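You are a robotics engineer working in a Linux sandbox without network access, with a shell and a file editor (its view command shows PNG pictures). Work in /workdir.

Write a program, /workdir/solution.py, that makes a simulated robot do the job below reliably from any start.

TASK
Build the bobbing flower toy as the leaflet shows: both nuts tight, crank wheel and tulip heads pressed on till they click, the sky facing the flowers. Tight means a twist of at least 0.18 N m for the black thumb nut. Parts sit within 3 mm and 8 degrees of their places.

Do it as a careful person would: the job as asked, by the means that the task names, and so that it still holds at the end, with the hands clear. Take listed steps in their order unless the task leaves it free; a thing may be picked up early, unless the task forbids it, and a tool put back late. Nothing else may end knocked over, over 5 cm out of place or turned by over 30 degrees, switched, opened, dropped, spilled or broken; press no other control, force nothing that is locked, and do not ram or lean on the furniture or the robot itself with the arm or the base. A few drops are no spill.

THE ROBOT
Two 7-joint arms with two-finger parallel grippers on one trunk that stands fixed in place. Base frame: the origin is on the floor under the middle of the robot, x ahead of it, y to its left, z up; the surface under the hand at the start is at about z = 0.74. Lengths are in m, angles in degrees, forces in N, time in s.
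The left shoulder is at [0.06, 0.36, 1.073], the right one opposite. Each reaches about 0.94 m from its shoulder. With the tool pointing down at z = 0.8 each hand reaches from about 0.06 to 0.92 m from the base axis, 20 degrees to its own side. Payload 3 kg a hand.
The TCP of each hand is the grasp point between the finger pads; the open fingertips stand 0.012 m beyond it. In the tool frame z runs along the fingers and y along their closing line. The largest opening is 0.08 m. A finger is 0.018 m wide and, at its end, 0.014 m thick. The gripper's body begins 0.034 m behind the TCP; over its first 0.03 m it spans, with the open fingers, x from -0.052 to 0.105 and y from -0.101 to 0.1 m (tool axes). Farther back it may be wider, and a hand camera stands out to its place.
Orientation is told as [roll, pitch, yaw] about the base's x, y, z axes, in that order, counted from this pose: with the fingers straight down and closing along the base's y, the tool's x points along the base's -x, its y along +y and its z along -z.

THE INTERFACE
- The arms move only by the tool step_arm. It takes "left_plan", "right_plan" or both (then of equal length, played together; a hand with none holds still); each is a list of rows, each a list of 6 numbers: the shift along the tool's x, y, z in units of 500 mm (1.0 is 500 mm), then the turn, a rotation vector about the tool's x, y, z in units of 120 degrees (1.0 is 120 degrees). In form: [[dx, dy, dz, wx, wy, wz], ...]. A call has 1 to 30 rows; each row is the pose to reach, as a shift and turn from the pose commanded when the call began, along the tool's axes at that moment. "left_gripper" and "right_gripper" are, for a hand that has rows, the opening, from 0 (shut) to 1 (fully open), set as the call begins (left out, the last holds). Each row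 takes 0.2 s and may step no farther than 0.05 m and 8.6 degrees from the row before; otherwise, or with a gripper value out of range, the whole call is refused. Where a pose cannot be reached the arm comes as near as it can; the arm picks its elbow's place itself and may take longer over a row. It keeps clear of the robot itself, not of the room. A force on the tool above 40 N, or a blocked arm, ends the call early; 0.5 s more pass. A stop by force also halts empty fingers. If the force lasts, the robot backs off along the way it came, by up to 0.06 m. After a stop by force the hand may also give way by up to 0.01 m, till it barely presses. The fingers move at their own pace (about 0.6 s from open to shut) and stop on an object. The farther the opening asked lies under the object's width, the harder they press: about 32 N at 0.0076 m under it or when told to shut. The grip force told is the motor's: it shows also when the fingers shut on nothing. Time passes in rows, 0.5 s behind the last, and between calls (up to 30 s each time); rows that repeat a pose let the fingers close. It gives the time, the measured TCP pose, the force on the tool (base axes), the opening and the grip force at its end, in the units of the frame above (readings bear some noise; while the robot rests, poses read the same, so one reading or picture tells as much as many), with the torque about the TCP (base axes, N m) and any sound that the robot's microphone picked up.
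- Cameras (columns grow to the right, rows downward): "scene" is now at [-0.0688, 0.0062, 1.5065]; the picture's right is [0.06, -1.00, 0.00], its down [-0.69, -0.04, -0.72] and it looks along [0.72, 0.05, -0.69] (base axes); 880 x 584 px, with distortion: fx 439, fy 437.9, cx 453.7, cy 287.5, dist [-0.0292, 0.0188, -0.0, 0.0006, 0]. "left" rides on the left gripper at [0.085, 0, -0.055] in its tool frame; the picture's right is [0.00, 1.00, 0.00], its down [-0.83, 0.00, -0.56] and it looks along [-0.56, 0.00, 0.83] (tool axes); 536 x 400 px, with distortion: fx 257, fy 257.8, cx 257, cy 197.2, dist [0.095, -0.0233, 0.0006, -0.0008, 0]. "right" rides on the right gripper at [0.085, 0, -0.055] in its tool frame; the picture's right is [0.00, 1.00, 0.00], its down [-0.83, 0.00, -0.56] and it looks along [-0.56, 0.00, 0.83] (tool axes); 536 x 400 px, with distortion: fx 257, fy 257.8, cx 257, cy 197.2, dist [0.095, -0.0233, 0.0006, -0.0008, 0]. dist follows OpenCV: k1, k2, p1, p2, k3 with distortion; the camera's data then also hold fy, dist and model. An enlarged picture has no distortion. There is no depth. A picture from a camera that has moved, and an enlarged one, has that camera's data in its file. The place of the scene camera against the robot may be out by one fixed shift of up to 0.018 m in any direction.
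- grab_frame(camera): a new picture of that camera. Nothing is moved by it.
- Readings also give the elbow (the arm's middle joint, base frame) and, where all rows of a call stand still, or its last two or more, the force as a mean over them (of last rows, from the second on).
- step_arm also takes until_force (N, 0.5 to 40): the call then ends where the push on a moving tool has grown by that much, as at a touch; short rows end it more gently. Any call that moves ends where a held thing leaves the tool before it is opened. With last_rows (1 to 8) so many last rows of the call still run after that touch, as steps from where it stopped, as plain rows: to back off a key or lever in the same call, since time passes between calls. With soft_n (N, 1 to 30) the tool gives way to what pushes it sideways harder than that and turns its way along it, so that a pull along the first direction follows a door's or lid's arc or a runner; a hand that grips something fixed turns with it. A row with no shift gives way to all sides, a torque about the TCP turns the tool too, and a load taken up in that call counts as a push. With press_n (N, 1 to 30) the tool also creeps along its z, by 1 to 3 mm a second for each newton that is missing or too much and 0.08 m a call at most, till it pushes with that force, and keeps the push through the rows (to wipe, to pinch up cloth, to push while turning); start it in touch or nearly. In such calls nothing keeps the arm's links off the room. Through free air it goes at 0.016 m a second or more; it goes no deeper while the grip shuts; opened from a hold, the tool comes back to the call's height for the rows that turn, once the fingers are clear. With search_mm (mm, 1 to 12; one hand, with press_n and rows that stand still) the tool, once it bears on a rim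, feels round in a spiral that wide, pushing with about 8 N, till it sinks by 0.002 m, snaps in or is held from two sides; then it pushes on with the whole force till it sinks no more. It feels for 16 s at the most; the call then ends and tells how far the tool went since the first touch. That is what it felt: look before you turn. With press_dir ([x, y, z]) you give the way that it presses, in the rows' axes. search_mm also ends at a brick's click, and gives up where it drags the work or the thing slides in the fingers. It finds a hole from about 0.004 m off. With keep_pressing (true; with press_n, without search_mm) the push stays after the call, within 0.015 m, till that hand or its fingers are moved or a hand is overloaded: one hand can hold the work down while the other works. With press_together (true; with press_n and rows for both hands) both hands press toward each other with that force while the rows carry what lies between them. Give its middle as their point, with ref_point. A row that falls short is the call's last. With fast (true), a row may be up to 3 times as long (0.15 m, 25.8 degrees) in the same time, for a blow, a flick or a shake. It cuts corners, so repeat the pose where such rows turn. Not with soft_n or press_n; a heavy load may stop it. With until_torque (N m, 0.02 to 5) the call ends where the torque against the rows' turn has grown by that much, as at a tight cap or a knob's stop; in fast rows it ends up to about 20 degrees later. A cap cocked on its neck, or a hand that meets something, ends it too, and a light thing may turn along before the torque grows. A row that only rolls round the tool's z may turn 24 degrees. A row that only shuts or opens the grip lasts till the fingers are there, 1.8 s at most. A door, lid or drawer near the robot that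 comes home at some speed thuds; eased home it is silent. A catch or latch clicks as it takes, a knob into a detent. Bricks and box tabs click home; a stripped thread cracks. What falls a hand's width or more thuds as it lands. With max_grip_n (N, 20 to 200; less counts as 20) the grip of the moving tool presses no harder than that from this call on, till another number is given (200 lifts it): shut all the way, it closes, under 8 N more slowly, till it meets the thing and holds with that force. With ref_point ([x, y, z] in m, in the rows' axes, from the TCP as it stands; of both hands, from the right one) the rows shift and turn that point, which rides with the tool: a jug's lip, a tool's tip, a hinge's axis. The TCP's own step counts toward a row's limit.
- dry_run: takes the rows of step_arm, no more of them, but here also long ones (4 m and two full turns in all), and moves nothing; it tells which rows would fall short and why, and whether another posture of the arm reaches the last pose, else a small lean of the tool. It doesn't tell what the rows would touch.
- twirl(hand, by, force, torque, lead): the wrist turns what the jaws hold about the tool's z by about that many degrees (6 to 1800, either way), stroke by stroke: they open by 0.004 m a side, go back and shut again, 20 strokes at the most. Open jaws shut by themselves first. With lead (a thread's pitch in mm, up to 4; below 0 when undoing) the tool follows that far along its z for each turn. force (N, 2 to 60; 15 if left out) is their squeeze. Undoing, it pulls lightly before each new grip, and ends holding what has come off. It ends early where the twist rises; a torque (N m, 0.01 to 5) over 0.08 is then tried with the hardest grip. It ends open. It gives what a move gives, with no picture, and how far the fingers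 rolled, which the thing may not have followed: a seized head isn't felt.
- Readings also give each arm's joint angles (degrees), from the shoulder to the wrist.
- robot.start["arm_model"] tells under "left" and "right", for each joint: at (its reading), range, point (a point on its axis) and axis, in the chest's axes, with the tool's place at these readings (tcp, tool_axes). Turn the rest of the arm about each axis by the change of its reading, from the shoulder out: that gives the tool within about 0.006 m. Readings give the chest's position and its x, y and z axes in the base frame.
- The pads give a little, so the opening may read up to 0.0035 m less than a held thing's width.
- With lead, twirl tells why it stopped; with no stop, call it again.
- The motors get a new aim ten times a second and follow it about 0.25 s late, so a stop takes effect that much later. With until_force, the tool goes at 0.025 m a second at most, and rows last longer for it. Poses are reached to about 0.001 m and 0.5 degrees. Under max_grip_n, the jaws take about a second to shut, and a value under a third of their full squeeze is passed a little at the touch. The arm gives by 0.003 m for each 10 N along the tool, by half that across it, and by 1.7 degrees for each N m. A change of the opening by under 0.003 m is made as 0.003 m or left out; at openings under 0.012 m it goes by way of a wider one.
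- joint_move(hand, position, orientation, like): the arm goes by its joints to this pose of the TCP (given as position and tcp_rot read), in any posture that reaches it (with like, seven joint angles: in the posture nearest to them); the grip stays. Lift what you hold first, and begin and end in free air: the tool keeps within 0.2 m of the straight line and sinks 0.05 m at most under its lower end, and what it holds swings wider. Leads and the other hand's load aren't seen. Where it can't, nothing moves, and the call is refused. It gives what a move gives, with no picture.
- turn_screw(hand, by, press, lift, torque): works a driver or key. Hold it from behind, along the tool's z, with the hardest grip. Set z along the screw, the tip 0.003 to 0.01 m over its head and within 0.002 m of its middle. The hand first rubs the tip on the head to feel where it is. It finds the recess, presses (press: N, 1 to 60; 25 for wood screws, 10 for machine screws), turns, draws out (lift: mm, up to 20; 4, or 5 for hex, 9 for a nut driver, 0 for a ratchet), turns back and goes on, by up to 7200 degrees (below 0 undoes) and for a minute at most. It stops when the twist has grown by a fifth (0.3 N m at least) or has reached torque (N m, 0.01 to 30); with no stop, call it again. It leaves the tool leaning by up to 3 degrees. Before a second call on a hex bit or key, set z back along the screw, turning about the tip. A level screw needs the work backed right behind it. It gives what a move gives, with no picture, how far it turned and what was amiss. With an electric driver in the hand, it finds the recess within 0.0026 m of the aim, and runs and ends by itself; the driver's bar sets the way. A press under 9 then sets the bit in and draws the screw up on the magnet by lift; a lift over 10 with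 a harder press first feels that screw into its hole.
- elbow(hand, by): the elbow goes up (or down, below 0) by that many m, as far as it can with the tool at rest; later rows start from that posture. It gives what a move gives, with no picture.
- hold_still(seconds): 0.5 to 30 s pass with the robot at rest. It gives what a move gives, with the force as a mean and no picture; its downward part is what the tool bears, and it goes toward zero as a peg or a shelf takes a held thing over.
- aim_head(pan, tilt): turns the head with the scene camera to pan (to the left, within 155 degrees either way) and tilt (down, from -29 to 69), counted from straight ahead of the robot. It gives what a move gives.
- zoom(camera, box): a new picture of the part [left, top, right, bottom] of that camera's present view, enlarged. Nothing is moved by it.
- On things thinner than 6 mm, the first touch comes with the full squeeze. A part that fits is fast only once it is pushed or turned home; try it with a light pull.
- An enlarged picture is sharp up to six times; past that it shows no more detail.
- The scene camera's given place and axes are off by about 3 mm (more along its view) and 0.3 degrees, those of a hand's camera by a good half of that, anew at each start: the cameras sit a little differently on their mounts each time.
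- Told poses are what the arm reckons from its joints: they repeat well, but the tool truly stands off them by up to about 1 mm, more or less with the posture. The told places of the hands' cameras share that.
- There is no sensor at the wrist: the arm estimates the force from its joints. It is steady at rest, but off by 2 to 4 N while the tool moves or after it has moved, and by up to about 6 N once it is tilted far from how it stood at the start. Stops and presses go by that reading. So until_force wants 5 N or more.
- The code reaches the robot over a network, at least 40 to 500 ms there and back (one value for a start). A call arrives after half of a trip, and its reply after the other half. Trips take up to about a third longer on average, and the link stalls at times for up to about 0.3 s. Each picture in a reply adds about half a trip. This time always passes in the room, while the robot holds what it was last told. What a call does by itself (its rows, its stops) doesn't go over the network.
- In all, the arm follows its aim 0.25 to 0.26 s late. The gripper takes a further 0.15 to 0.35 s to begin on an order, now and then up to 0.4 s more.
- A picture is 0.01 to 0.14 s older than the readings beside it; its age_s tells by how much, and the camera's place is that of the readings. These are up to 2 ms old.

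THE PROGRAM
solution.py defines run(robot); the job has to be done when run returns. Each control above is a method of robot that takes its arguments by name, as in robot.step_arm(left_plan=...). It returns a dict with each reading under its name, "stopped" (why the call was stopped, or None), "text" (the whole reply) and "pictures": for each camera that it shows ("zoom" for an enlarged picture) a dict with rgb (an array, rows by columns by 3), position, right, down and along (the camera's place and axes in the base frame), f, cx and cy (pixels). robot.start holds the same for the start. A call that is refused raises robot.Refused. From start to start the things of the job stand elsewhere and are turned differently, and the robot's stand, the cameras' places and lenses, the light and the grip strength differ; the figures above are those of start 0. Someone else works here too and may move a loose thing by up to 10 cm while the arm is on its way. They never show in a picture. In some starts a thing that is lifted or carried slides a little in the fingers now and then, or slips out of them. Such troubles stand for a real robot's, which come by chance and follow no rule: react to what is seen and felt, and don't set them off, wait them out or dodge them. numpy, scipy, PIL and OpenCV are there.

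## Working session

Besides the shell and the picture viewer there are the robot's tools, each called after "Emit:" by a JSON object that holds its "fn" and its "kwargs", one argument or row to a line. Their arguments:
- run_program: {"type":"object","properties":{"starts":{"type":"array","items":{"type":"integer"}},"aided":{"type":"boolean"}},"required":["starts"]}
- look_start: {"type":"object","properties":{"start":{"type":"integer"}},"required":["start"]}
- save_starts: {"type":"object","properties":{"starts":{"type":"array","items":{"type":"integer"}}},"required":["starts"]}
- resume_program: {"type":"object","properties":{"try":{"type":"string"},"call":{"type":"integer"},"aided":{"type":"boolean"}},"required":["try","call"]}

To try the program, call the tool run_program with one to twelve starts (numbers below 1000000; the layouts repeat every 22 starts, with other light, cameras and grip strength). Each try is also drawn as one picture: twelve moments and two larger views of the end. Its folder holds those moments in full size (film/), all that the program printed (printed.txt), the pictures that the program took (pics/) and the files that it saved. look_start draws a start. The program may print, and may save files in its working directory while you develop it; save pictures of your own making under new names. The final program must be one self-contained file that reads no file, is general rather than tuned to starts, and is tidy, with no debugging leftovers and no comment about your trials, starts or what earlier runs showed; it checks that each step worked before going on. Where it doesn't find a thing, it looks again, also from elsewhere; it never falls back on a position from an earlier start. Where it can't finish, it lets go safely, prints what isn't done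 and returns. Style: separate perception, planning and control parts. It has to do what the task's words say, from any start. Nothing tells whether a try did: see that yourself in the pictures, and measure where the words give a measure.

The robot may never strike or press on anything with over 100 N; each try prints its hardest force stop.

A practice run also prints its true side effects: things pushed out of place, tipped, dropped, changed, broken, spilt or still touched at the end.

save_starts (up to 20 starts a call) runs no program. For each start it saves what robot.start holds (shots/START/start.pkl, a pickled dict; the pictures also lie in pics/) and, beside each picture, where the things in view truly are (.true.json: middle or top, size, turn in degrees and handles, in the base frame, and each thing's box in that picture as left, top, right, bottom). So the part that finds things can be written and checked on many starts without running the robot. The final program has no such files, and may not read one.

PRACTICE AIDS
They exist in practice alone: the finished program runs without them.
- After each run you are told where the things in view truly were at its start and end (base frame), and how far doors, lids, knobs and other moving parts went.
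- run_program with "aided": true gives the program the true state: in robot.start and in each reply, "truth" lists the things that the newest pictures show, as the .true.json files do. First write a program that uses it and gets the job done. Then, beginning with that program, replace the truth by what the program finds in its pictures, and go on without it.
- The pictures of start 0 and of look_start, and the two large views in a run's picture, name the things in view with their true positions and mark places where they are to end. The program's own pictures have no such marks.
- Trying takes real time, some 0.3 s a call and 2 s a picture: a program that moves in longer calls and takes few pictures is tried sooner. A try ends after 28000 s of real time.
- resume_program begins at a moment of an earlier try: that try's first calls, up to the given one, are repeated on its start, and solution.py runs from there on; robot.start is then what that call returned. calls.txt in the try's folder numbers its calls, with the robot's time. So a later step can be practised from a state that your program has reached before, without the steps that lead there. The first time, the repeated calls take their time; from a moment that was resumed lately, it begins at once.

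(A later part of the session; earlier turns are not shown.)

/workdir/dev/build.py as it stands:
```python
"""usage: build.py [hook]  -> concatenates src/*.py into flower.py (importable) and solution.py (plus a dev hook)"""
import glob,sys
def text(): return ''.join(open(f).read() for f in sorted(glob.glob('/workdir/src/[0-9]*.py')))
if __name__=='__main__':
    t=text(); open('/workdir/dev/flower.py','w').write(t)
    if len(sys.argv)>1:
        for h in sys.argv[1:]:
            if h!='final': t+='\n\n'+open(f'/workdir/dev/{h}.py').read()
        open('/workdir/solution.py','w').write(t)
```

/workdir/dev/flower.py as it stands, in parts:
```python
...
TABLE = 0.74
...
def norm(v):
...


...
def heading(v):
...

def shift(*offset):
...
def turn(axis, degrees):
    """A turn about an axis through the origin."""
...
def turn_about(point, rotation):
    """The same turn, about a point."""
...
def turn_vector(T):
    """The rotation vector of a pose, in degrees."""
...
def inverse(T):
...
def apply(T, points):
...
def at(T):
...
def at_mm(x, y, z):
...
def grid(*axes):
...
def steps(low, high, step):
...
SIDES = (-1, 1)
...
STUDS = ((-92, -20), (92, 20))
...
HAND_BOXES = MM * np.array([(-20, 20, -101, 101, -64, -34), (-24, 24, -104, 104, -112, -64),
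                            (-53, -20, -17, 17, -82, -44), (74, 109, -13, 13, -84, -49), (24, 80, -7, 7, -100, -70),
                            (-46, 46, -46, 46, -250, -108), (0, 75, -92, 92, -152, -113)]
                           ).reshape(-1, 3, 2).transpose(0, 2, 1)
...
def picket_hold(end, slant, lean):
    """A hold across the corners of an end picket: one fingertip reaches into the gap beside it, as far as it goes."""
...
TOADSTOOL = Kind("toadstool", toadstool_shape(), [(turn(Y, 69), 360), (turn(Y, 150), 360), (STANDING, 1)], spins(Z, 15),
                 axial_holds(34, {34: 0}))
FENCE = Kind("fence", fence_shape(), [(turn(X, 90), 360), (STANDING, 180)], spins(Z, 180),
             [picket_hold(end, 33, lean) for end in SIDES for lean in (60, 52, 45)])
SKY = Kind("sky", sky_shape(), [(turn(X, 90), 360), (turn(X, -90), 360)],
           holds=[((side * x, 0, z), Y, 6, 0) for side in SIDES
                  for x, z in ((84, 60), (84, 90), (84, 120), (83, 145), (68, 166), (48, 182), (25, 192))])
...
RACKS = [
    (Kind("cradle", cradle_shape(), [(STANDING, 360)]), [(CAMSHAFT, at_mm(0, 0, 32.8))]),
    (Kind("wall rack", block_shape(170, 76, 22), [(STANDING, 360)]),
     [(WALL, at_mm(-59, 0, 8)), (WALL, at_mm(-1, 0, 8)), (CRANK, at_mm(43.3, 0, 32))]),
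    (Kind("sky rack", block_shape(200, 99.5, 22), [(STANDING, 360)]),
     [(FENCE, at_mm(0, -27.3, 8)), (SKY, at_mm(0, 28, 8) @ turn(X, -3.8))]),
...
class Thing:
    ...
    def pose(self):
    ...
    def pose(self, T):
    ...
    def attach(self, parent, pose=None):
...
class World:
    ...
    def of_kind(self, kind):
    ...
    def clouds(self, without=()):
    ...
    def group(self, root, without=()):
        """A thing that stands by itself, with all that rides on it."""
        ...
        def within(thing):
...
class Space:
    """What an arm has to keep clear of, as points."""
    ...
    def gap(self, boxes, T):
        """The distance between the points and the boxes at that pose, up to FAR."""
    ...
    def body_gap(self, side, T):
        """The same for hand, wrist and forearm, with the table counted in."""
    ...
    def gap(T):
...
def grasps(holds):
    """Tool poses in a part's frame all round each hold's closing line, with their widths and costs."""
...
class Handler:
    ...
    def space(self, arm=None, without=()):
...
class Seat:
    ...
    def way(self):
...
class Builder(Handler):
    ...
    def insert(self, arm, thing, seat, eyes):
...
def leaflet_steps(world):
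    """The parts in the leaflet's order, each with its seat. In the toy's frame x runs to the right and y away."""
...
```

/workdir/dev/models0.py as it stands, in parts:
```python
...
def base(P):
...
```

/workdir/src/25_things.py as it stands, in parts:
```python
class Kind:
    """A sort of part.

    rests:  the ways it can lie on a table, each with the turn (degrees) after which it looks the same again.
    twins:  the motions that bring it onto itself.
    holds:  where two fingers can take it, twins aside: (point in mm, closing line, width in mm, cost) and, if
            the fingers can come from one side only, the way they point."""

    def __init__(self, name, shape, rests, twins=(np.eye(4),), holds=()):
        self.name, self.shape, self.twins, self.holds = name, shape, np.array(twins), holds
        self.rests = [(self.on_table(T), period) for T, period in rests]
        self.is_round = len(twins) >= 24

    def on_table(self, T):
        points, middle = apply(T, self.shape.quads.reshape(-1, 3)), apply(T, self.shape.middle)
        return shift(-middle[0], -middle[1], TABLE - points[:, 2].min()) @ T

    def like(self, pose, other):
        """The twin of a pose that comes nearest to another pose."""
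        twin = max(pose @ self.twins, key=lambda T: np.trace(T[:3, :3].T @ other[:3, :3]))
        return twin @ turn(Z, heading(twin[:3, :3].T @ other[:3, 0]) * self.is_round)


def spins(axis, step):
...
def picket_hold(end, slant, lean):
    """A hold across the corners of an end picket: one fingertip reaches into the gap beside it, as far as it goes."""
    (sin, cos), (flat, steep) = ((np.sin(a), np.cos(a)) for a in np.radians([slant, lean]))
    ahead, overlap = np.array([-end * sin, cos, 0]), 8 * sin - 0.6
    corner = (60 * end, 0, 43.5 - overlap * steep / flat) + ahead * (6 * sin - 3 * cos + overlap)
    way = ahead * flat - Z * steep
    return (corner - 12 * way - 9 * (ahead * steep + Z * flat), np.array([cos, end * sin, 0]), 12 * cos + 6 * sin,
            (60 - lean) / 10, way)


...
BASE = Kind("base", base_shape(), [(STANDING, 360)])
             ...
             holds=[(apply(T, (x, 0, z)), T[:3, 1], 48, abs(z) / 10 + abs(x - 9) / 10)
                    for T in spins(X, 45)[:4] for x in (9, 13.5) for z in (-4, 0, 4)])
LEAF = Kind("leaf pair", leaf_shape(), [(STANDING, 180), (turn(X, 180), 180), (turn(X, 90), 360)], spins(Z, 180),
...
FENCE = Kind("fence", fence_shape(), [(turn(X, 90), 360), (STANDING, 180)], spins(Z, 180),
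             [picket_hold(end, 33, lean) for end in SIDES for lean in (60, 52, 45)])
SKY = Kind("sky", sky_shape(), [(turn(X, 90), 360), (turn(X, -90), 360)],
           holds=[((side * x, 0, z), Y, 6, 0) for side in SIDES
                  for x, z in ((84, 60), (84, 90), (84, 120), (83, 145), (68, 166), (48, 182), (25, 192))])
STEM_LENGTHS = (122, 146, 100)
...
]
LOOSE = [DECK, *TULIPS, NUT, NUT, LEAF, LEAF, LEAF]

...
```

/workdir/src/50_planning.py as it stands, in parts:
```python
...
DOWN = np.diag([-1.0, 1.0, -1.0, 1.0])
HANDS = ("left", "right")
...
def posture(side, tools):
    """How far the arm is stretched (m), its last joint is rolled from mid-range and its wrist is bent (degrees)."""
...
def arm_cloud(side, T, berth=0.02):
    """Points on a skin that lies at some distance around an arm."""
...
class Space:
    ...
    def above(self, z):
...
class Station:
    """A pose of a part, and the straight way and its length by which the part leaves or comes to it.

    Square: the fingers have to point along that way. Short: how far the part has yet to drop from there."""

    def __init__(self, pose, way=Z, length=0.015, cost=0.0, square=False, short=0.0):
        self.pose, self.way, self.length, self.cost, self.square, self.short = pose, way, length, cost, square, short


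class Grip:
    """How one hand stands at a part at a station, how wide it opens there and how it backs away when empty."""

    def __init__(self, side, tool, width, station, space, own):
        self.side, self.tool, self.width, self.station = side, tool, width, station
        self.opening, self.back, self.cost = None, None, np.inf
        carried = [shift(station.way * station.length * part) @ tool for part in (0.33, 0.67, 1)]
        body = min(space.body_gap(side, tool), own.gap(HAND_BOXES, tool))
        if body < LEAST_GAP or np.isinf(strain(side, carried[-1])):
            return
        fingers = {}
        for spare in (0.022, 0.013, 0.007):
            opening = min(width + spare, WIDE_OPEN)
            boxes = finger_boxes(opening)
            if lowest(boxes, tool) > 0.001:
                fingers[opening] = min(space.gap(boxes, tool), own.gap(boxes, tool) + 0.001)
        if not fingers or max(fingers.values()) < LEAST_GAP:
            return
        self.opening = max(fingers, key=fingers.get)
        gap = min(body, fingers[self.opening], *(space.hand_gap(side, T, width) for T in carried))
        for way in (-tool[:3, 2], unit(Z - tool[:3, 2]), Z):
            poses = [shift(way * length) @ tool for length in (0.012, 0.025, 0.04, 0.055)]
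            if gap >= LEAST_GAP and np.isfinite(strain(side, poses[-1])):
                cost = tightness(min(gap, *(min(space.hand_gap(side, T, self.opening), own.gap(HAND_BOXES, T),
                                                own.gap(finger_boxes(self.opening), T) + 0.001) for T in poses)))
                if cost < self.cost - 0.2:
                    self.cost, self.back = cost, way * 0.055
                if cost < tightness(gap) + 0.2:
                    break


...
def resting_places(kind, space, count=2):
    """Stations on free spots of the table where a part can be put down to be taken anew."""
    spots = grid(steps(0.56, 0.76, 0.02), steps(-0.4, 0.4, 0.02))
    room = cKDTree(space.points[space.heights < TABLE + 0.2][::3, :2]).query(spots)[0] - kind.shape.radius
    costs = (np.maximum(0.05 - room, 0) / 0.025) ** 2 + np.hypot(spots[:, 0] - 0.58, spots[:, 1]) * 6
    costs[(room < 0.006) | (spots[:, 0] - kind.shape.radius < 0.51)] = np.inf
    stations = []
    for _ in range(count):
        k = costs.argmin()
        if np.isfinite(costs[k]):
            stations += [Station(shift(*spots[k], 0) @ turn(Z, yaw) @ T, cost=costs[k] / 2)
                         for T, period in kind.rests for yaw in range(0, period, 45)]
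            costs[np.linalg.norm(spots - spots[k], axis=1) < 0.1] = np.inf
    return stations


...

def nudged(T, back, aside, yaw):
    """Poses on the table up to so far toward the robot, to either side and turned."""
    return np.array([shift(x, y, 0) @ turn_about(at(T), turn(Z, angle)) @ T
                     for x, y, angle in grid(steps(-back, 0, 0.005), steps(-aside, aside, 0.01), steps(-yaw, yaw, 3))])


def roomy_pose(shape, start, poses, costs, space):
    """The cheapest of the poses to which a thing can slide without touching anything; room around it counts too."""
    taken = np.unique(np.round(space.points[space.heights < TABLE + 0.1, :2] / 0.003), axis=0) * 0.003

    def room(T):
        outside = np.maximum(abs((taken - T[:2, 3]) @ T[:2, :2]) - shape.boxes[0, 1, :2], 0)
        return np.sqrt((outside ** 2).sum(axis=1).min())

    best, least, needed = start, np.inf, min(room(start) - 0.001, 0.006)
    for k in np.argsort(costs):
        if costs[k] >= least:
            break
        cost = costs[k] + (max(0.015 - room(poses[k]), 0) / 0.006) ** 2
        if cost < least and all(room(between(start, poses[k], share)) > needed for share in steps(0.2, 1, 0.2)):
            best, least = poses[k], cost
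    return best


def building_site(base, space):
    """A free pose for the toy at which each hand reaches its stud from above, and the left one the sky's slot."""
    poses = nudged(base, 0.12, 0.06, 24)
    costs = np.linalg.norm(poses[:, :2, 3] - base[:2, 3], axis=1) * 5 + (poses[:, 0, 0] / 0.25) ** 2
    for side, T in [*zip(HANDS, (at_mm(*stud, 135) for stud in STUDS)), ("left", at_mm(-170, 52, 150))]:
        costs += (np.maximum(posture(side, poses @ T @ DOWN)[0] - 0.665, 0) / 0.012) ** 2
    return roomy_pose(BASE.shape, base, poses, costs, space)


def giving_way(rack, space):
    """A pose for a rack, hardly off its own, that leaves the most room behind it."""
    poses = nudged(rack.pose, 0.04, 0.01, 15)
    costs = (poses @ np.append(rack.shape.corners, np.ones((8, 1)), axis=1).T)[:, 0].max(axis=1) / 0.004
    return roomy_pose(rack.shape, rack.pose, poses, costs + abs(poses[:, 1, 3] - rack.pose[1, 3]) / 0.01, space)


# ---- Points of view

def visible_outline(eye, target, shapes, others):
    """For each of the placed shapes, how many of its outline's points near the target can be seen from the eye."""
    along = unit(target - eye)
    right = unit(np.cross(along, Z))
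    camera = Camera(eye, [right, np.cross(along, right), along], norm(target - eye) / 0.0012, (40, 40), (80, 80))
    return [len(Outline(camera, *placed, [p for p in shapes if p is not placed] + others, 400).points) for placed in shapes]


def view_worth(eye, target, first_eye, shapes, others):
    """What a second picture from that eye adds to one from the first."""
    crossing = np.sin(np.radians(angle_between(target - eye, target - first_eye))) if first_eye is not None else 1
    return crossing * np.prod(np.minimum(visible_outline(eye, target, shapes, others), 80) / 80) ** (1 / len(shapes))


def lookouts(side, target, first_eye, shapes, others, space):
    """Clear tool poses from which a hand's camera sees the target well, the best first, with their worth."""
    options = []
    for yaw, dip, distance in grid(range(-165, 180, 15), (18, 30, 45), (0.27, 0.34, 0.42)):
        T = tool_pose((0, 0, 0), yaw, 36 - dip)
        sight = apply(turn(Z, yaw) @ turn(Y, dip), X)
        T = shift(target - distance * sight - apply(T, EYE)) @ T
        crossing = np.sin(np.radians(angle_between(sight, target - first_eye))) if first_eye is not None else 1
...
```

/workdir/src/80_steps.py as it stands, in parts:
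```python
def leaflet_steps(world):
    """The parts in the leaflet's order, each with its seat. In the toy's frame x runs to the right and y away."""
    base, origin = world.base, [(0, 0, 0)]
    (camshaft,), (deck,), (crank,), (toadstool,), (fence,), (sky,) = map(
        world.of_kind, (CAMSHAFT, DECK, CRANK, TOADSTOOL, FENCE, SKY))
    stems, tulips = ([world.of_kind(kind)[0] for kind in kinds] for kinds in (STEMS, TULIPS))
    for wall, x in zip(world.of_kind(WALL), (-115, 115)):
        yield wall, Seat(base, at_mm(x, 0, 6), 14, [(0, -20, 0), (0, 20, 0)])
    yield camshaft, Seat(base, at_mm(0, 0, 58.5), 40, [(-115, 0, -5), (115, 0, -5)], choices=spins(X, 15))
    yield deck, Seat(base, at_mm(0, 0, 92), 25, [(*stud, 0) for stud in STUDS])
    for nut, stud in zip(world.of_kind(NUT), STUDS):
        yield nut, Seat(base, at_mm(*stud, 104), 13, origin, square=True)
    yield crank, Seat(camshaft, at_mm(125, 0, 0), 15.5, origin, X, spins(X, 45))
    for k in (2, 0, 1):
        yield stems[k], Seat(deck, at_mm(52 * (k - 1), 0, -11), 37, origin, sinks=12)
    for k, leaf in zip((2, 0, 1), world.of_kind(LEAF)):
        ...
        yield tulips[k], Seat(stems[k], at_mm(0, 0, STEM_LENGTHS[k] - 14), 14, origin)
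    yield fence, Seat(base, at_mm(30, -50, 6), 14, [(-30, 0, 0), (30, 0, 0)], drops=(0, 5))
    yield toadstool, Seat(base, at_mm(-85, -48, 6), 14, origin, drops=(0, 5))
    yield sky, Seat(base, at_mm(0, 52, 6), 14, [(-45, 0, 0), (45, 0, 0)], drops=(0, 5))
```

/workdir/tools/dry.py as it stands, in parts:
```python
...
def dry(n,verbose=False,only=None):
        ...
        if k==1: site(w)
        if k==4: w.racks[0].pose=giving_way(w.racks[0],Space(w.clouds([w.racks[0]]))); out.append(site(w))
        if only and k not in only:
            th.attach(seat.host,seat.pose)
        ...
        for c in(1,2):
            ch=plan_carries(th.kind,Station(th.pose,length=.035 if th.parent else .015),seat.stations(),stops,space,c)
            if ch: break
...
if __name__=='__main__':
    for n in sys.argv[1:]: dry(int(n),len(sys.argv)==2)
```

```bash
cd /workdir && cat > /tmp/d4.py <<'E'
import sys; sys.path.insert(0,'/workdir/tools')
from dry import *
import io,contextlib
def culprit(w,th,T,side='left'):
    best=(.03,'')
    for o in w.things:
        if o is th or not o.known: continue
        sp=Space([apply(o.pose,o.shape.cloud)])
        for k,bx in enumerate(HAND_BOXES):
            g=sp.gap(bx[None],T)
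            if g<best[0]: best=(g,f'{o.kind.name[:5]}/b{k}')
        g=sp.body_gap(side,T)
        if g<best[0]-1e-4: best=(g,f'{o.kind.name[:5]}/rod')
    return f'{best[0]*1000:.0f}{best[1] if best[0]<.005 else ""}'
if __name__=='__main__':
  for n in range(22):
    with contextlib.redirect_stdout(io.StringIO()) as f: w=dry(n,only=[99])
    th=w.of_kind(FENCE)[0]; seat=[s for t,s in leaflet_steps(w) if t is th][0]
    for k,r in((TOADSTOOL,3),(SKY,2),(FENCE,2)): w.of_kind(k)[0].attach(w.racks[r],w.racks[r].pose@[T for kk,T in RACKS[r][1] if kk is k][0])
    out=[]
    for sl,le in((33,52),(27,45),(25,52)):
        P=grasps([picket_hold(1,sl,le)])[0]; P=max(P,key=lambda P:P[2,0]); out.append(culprit(w,th,th.pose@P)+' '+culprit(w,th,seat.pose@P))
    print(f.getvalue().strip(),at(th.pose)[:2].round(2).tolist(),round(heading(th.pose[:3,0])),' | '.join(out),flush=True)
E
python /tmp/d4.py
```

```text
0: <[0.73, 0.054] -94 d30 0.602/0.667> [0.81, 0.37] -97 0wall/b1 4cradl/b2 | 0deck/b1 4cradl/b2 | 0deck/b1 0cradl/b2
1: <[0.734, 0.041] -91 d40 0.606/0.670> [0.81, 0.35] -106 0deck/b1 11 | 6 17 | 9 11
2: <[0.728, 0.046] -90 d61 0.597/0.668> [0.86, 0.31] -78 -18nut/rod 11 | -6nut/rod 17 | -2deck/rod 12
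3: <[0.738, 0.057] -93 d54 0.607/0.677> [0.83, 0.34] -102 0wall/b1 0cradl/b2 | 0wall/b0 1cradl/b2 | 0base/b1 0cradl/b2
4: <[0.738, 0.02] -90 d41 0.615/0.667> [0.85, 0.35] -71 0deck/rod 13 | 16 17 | 8 12
5: <[0.739, 0.054] -94 d54 0.611/0.675> [0.82, 0.33] -88 0base/b5 11 | 0deck/b1 17 | 0wall/b1 12
6: <[0.732, 0.033] -92 d35 0.608/0.663> [0.83, 0.36] -72 0leaf /b5 11 | 16 18 | 2deck/b5 12
7: <[0.755, 0.02] -83 d35 0.622/0.694> [0.83, 0.37] -107 26 24 | 29 18 | 22 14
8: <[0.736, 0.012] -89 d30 0.615/0.664> [0.85, 0.31] -93 0deck/b5 24 | 17 18 | 10 17
9: <[0.737, 0.042] -91 d36 0.608/0.673> [0.83, 0.31] -57 -30leaf /rod 11 | -14nut/rod 17 | -25nut/rod 12
10: <[0.731, 0.034] -94 d35 0.610/0.660> [0.9, 0.25] -90 -25nut/rod 11 | -19nut/rod 17 | -9deck/rod 12
11: <[0.732, 0.03] -91 d36 0.608/0.664> [0.86, 0.35] -58 -25nut/rod 11 | -2nut/rod 17 | -19deck/rod 12
12: <[0.739, 0.029] -90 d46 0.613/0.672> [0.85, 0.37] -75 11 11 | 29 17 | 17 12
13: <[0.732, 0.033] -90 d27 0.605/0.667> [0.86, 0.33] -56 -32leaf /rod 11 | -15leaf /rod 17 | -35nut/rod 12
14: <[0.765, -0.012] -80 d21 0.639/0.697> [0.81, 0.39] -100 29 24 | 29 18 | 23 23
15: <[0.739, 0.019] -91 d41 0.618/0.666> [0.81, 0.38] -76 19 24 | 29 18 | 29 18
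16: <[0.737, 0.027] -92 d41 0.615/0.666> [0.85, 0.35] -60 -18nut/rod 11 | 3deck/rod 17 | -7deck/rod 12
17: <[0.733, 0.021] -89 d36 0.609/0.665> [0.82, 0.38] -114 20 11 | 29 17 | 24 12
18: <[0.721, 0.054] -91 d27 0.589/0.664> [0.82, 0.36] -77 0deck/b5 11 | 12 18 | 0deck/b5 12
19: <[0.732, 0.045] -91 d45 0.603/0.670> [0.85, 0.34] -116 0deck/b1 11 | 11 17 | 14 12
20: <[0.745, 0.039] -91 d50 0.617/0.679> [0.86, 0.36] -101 10 11 | 10 17 | 3deck/b1 12
21: <[0.731, 0.031] -91 d41 0.606/0.663> [0.85, 0.36] -126 12 11 | 22 17 | 13 12
```

```bash
cd /workdir && python - <<'E'
p='/workdir/src/50_planning.py'; s=open(p).read()
a=s.index("def nudged("); b=s.index("def roomy_pose")
s=s[:a]+'''def nudged(T, ahead, aside, yaw):
    """Poses on the table within these ranges of a pose: along x, along y, and turned either way."""
    return np.array([shift(x, y, 0) @ turn_about(at(T), turn(Z, angle)) @ T
                     for x, y, angle in grid(steps(*ahead, 0.005), steps(*aside, 0.01), steps(-yaw, yaw, 3))])


def room_around(shape, T, spots):
    """How far the nearest of the spots lies outside a thing's footprint; below 0 if one lies within."""
    outside = abs((spots - T[:2, 3]) @ T[:2, :2]) - shape.boxes[0, 1, :2]
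    return (np.linalg.norm(np.maximum(outside, 0), axis=1) + np.minimum(outside.max(axis=1), 0)).min()


def shadow(points, height, step):
    return np.unique(np.round(points[points[:, 2] < TABLE + height, :2] / step), axis=0) * step


def overreach(side, poses, tools, easy=0.665):
    """A cost for each of the poses, by how far the arm must stretch to the nearest of the tool poses given in it."""
    return (np.maximum(posture(side, poses[:, None] @ np.array(tools))[0].min(axis=1) - easy, 0) / 0.012) ** 2


'''+s[b:]
s=s.replace('''    taken = np.unique(np.round(space.points[space.heights < TABLE + 0.1, :2] / 0.003), axis=0) * 0.003

    def room(T):
        outside = np.maximum(abs((taken - T[:2, 3]) @ T[:2, :2]) - shape.boxes[0, 1, :2], 0)
        return np.sqrt((outside ** 2).sum(axis=1).min())

    best,''','''    taken = shadow(space.points, 0.1, 0.003)

    def room(T):
        return room_around(shape, T, taken)

    best,''')
a=s.index("def building_site("); b=s.index("# ---- Points of view")
s=s[:a]+'''def building_site(base, space):
    """A free pose for the toy at which each hand reaches its stud from straight above."""
    poses = nudged(base, (-0.12, 0.02), (-0.06, 0.06), 24)
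    costs = np.linalg.norm(poses[:, :2, 3] - base[:2, 3], axis=1) * 5 + (poses[:, 0, 0] / 0.25) ** 2
    for side, stud in zip(HANDS, STUDS):
        costs += overreach(side, poses, [at_mm(*stud, 135) @ DOWN], 0.66)
    return roomy_pose(BASE.shape, base, poses, costs, space)


def giving_way(rack, home, space):
    """A pose for a rack, hardly off its home, that leaves the most room behind it."""
    poses = nudged(home, (-0.04, 0), (-0.01, 0.01), 15)
    costs = np.array([apply(T, rack.shape.corners)[:, 0].max() / 0.004 + abs(T[1, 3] - home[1, 3]) / 0.01 for T in poses])
    return roomy_pose(rack.shape, rack.pose, poses, costs, space)


SKY_GRASPS = [at_mm(-84, 0, 145) @ turn(Y, -tilt) @ DOWN for tilt in (45, 60, 75)]
FENCE_GRASP = grasps([picket_hold(1, 27, 45)])[0][0]


def swung_in(rack, home, space):
    """Where the sky's rack gets when it is pulled by the fence's left end till the left hand reaches the sky."""
    angles = steps(0, 21, 1.5)
    poses = np.array([rack.pose @ turn_about((0.115, 0, 0), turn(Z, angle)) for angle in angles])
    costs = overreach("left", poses @ SKY_RIGHTED, SKY_GRASPS, 0.685) * 4 + angles / 10
    costs[[norm(at(T) - at(home)) > 0.043 or norm(turn_vector(inverse(home) @ T)) > 25 for T in poses]] = np.inf
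    return roomy_pose(rack.shape, rack.pose, poses, costs, space)


def finishing_site(base, fence, space):
    """A free pose for the toy that leaves the left hand room to take the fence, and has both slots in its reach."""
    poses = nudged(base, (-0.04, 0.04), (-0.14, 0.02), 18)
    needed = shadow(arm_cloud("left", fence @ FENCE_GRASP, 0), 0.16, 0.012)
    costs = np.array([(max(-room_around(BASE.shape, T, needed), 0) / 0.012) ** 2 + 5 * norm(at(T) - at(base)) for T in poses])
    costs += overreach("left", poses @ FENCE_SLOT, [FENCE_GRASP], 0.675) + overreach("left", poses @ SKY_SLOT, SKY_GRASPS)
    return roomy_pose(BASE.shape, base, poses, costs + (poses[:, 0, 0] / 0.25) ** 2, space)


'''+s[b:]
s=s.replace('''    Square: the fingers have to point along that way. Short: how far the part has yet to drop from there."""

    def __init__(self, pose, way=Z, length=0.015, cost=0.0, square=False, short=0.0):
        self.pose, self.way, self.length, self.cost, self.square, self.short = pose, way, length, cost, square, short''',
'''    Square: the fingers have to point along that way. Short: how far the part has yet to drop from there.
    Spares: by how much the open fingers may stand wider than the part."""

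    def __init__(self, pose, way=Z, length=0.015, cost=0.0, square=False, short=0.0, spares=(0.022, 0.013, 0.007)):
        self.pose, self.way, self.length, self.cost = pose, way, length, cost
        self.square, self.short, self.spares = square, short, spares


def first_station(thing):
    """Where a thing is taken. The sky leans back in its rack, and the closing fingers tip it forward."""
    if thing.kind is SKY and isinstance(thing.parent, Thing):
        righted = thing.parent.pose @ SKY_RIGHTED
        return Station(righted, righted[:3, 2], 0.03, spares=(0.06,))
    return Station(thing.pose, length=0.035 if thing.parent else 0.015)''')
s=s.replace("for spare in (0.022, 0.013, 0.007):","for spare in station.spares:")
s=s.replace("for T, period in kind.rests for yaw in range(0, period, 45)]","for T, period in kind.rests[:kind.steady] for yaw in range(0, period, 45)]")
open(p,'w').write(s)
p='/workdir/src/25_things.py'; s=open(p).read()
s=s.replace('''twins=(np.eye(4),), holds=()):
        self.name, self.shape, self.twins, self.holds = name, shape, np.array(twins), holds''','''twins=(np.eye(4),), holds=(), steady=1):
        self.name, self.shape, self.twins, self.holds, self.steady = name, shape, np.array(twins), holds, steady''')
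s=s.replace('''looks the same again.
''','''looks the same again.
            It may be put down in the first few of them, which steady counts.
''')
s=s.replace("[picket_hold(end, 33, lean) for end in SIDES for lean in (60, 52, 45)])","[picket_hold(end, slant, lean) for end in SIDES for slant in (27, 33) for lean in (60, 52, 45)], steady=0)")
s=s.replace("(60 - lean) / 10, way)","(60 - lean) / 15 + (33 - slant) / 6, way)")
s=s.replace("(68, 166), (48, 182), (25, 192))])","(68, 166), (48, 182), (25, 192))], steady=0)")
s=s.replace("for T in spins(X, 45)[:4] for x in (9, 13.5) for z in (-4, 0, 4)])","for T in spins(X, 45)[:4] for x in (9, 13.5) for z in (-4, 0, 4)], steady=5)")
s=s.replace("LOOSE = [","FENCE_SLOT, SKY_SLOT, SKY_RIGHTED = at_mm(30, -50, 6), at_mm(0, 52, 6), at_mm(0, 28.8, 8) @ turn(X, 2.5)\nLOOSE = [")
open(p,'w').write(s)
p='/workdir/src/80_steps.py'; s=open(p).read()
s=s.replace("at_mm(30, -50, 6), 14","FENCE_SLOT, 14").replace("at_mm(0, 52, 6), 14","SKY_SLOT, 14")
open(p,'w').write(s)
p='/workdir/tools/dry.py'; s=open(p).read()
s=s.replace("giving_way(w.racks[0],","giving_way(w.racks[0],w.racks[0].pose,")
s=s.replace("        if only and","""        if th.kind is FENCE:
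            R=w.racks[2]; h=R.pose; R.pose=swung_in(R,h,Space(w.clouds(w.group(R)))); old=w.base.pose
            w.base.pose=T=finishing_site(old,th.pose,Space(w.clouds(w.group(w.base)))); out.append(f"<pull {norm(turn_vector(inverse(h)@R.pose)):.0f} B {((at(T)-at(old))[:2]*1000).round().astype(int).tolist()} {heading(T[:3,0]):.0f}>")
        if only and""")
s=s.replace("Station(th.pose,length=.035 if th.parent else .015)","first_station(th)")
s=s.replace("    for n in sys.argv[1:]: dry(int(n),len(sys.argv)==2)","""    only=eval(sys.argv[2]) if len(sys.argv)>2 else None; ns=eval(sys.argv[1])
    for n in np.ravel(ns): dry(int(n),np.ndim(ns)==0,only)""")
open(p,'w').write(s)
E
python dev/build.py; (python tools/dry.py "range(11)" "[16,17,18]" > /tmp/o1 2>&1 &  python tools/dry.py "range(11,22)" "[16,17,18]" > /tmp/o2 2>&1; wait); cat /tmp/o1 /tmp/o2
```

```text
0: <[0.72, 0.044] -91 d60 0.592/0.659> <pull 14 B [5, -30] -91> fen:L(3) toa:RL(2)v5[17s] sky:L
1: <[0.734, 0.041] -91 d56 0.606/0.670> <pull 20 B [0, -40] -91> fen:L(3) toa:R(4)v5[8s] sky:L
2: <[0.748, -0.004] -87 d27 0.629/0.673> <pull 7 B [-25, -60] -93> fen:L(3) toa:R(3)v5[6s] sky:L
3: <[0.723, 0.037] -90 d54 0.595/0.660> <pull 20 B [0, -60] -90> fen:L(3) toa:R(3)v5[7s] sky:L
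4: <[0.738, 0.02] -93 d46 0.619/0.662> <pull 3 B [-5, -40] -93> fen:L(3) toa:R(3)v5[9s] sky:L
5: <[0.744, 0.044] -97 d49 0.623/0.671> <pull 9 B [-5, -70] -91> fen:L(3) toa:---[15s] sky:L
6: <[0.727, 0.033] -92 d56 0.603/0.659> <pull 0 B [5, -40] -89> fen:L(3) toa:R(2)v5 sky:L
7: <[0.78, 0.01] -95 d15 0.665/0.694> <pull 21 B [-25, 0] -89> fen:L(3) toa:R(2)v5[9s] sky:L
8: <[0.731, 0.012] -89 d40 0.610/0.659> <pull 17 B [-5, -60] -92> fen:L(3) toa:R(3)v5[9s] sky:L
9: <[0.737, 0.042] -94 d36 0.613/0.669> <pull 0 B [-5, -100] -91> fen:L(3) toa:R(3)v5[12s] sky:L
10: <[0.731, 0.034] -94 d51 0.610/0.660> <pull 20 B [-15, -130] -94> fen:L(3) toa:---[8s] sky:L
11: <[0.727, 0.03] -91 d56 0.603/0.659> <pull 0 B [0, -60] -91> fen:L(3) toa:R(3)v5[12s] sky:L
12: <[0.739, 0.029] -93 d51 0.617/0.667> <pull 6 B [0, -30] -90> fen:L(3) toa:R(2)v5[10s] sky:L
13: <[0.722, 0.033] -90 d46 0.596/0.658> <pull 0 B [0, -80] -90> fen:L(3) toa:R(3)v5[10s] sky:L
14: <[0.73, 0.038] -92 d59 0.604/0.664> <pull 18 B [0, -10] -89> fen:L(3) toa:R(2)v5 sky:L
15: <[0.739, -0.001] -91 d46 0.625/0.659> <pull 1 B [0, 0] -91> fen:L(3) toa:R(3)v5[7s] sky:L
16: <[0.732, 0.027] -92 d56 0.610/0.661> <pull 0 B [0, -40] -89> fen:L(3) toa:R(3)v5[9s] sky:L
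17: <[0.733, 0.031] -92 d40 0.610/0.664> <pull 21 B [0, 0] -89> fen:L(3) toa:RL(3)v5[22s] sky:L(2)
18: <[0.711, 0.064] -91 d49 0.577/0.659> <pull 3 B [0, -70] -91> fen:L(3) toa:R(2)v5 sky:L
19: <[0.732, 0.045] -91 d61 0.603/0.670> <pull 21 B [5, -50] -91> fen:L(3) toa:R(2)v5[12s] sky:---
20: <[0.745, 0.039] -91 d60 0.617/0.679> <pull 17 B [5, -10] -85> fen:L(3) toa:RL(2)v5[18s] sky:---
21: <[0.731, 0.021] -91 d51 0.610/0.659> <pull 21 B [0, 0] -91> fen:L(3) toa:R(2)v5[9s] sky:---
```

```bash
cd /workdir && ls && wc -l src/*.py dev/*.py tools/*.py
```

```text
dev
pics
runs
shots
solution.py
src
start0
tools
   110 src/10_geometry.py
   244 src/20_shapes.py
   133 src/25_things.py
   312 src/30_vision.py
   120 src/35_world.py
   438 src/50_planning.py
   122 src/60_control.py
   332 src/70_job.py
    24 src/80_steps.py
     9 dev/build.py
    84 dev/dbg.py
  1835 dev/flower.py
    58 dev/lib0.py
    94 dev/models0.py
    26 dev/s1.py
    26 dev/s2.py
    41 dev/survey.py
     7 dev/t1.py
    10 dev/t2.py
     8 dev/t3.py
    41 tools/ba.py
     7 tools/cp.py
    45 tools/data.py
    35 tools/dry.py
    18 tools/grid.py
    23 tools/label.py
    13 tools/mont.py
     9 tools/ov.py
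    12 tools/shots.py
    11 tools/top.py
    34 tools/worlds.py
  4281 total
```

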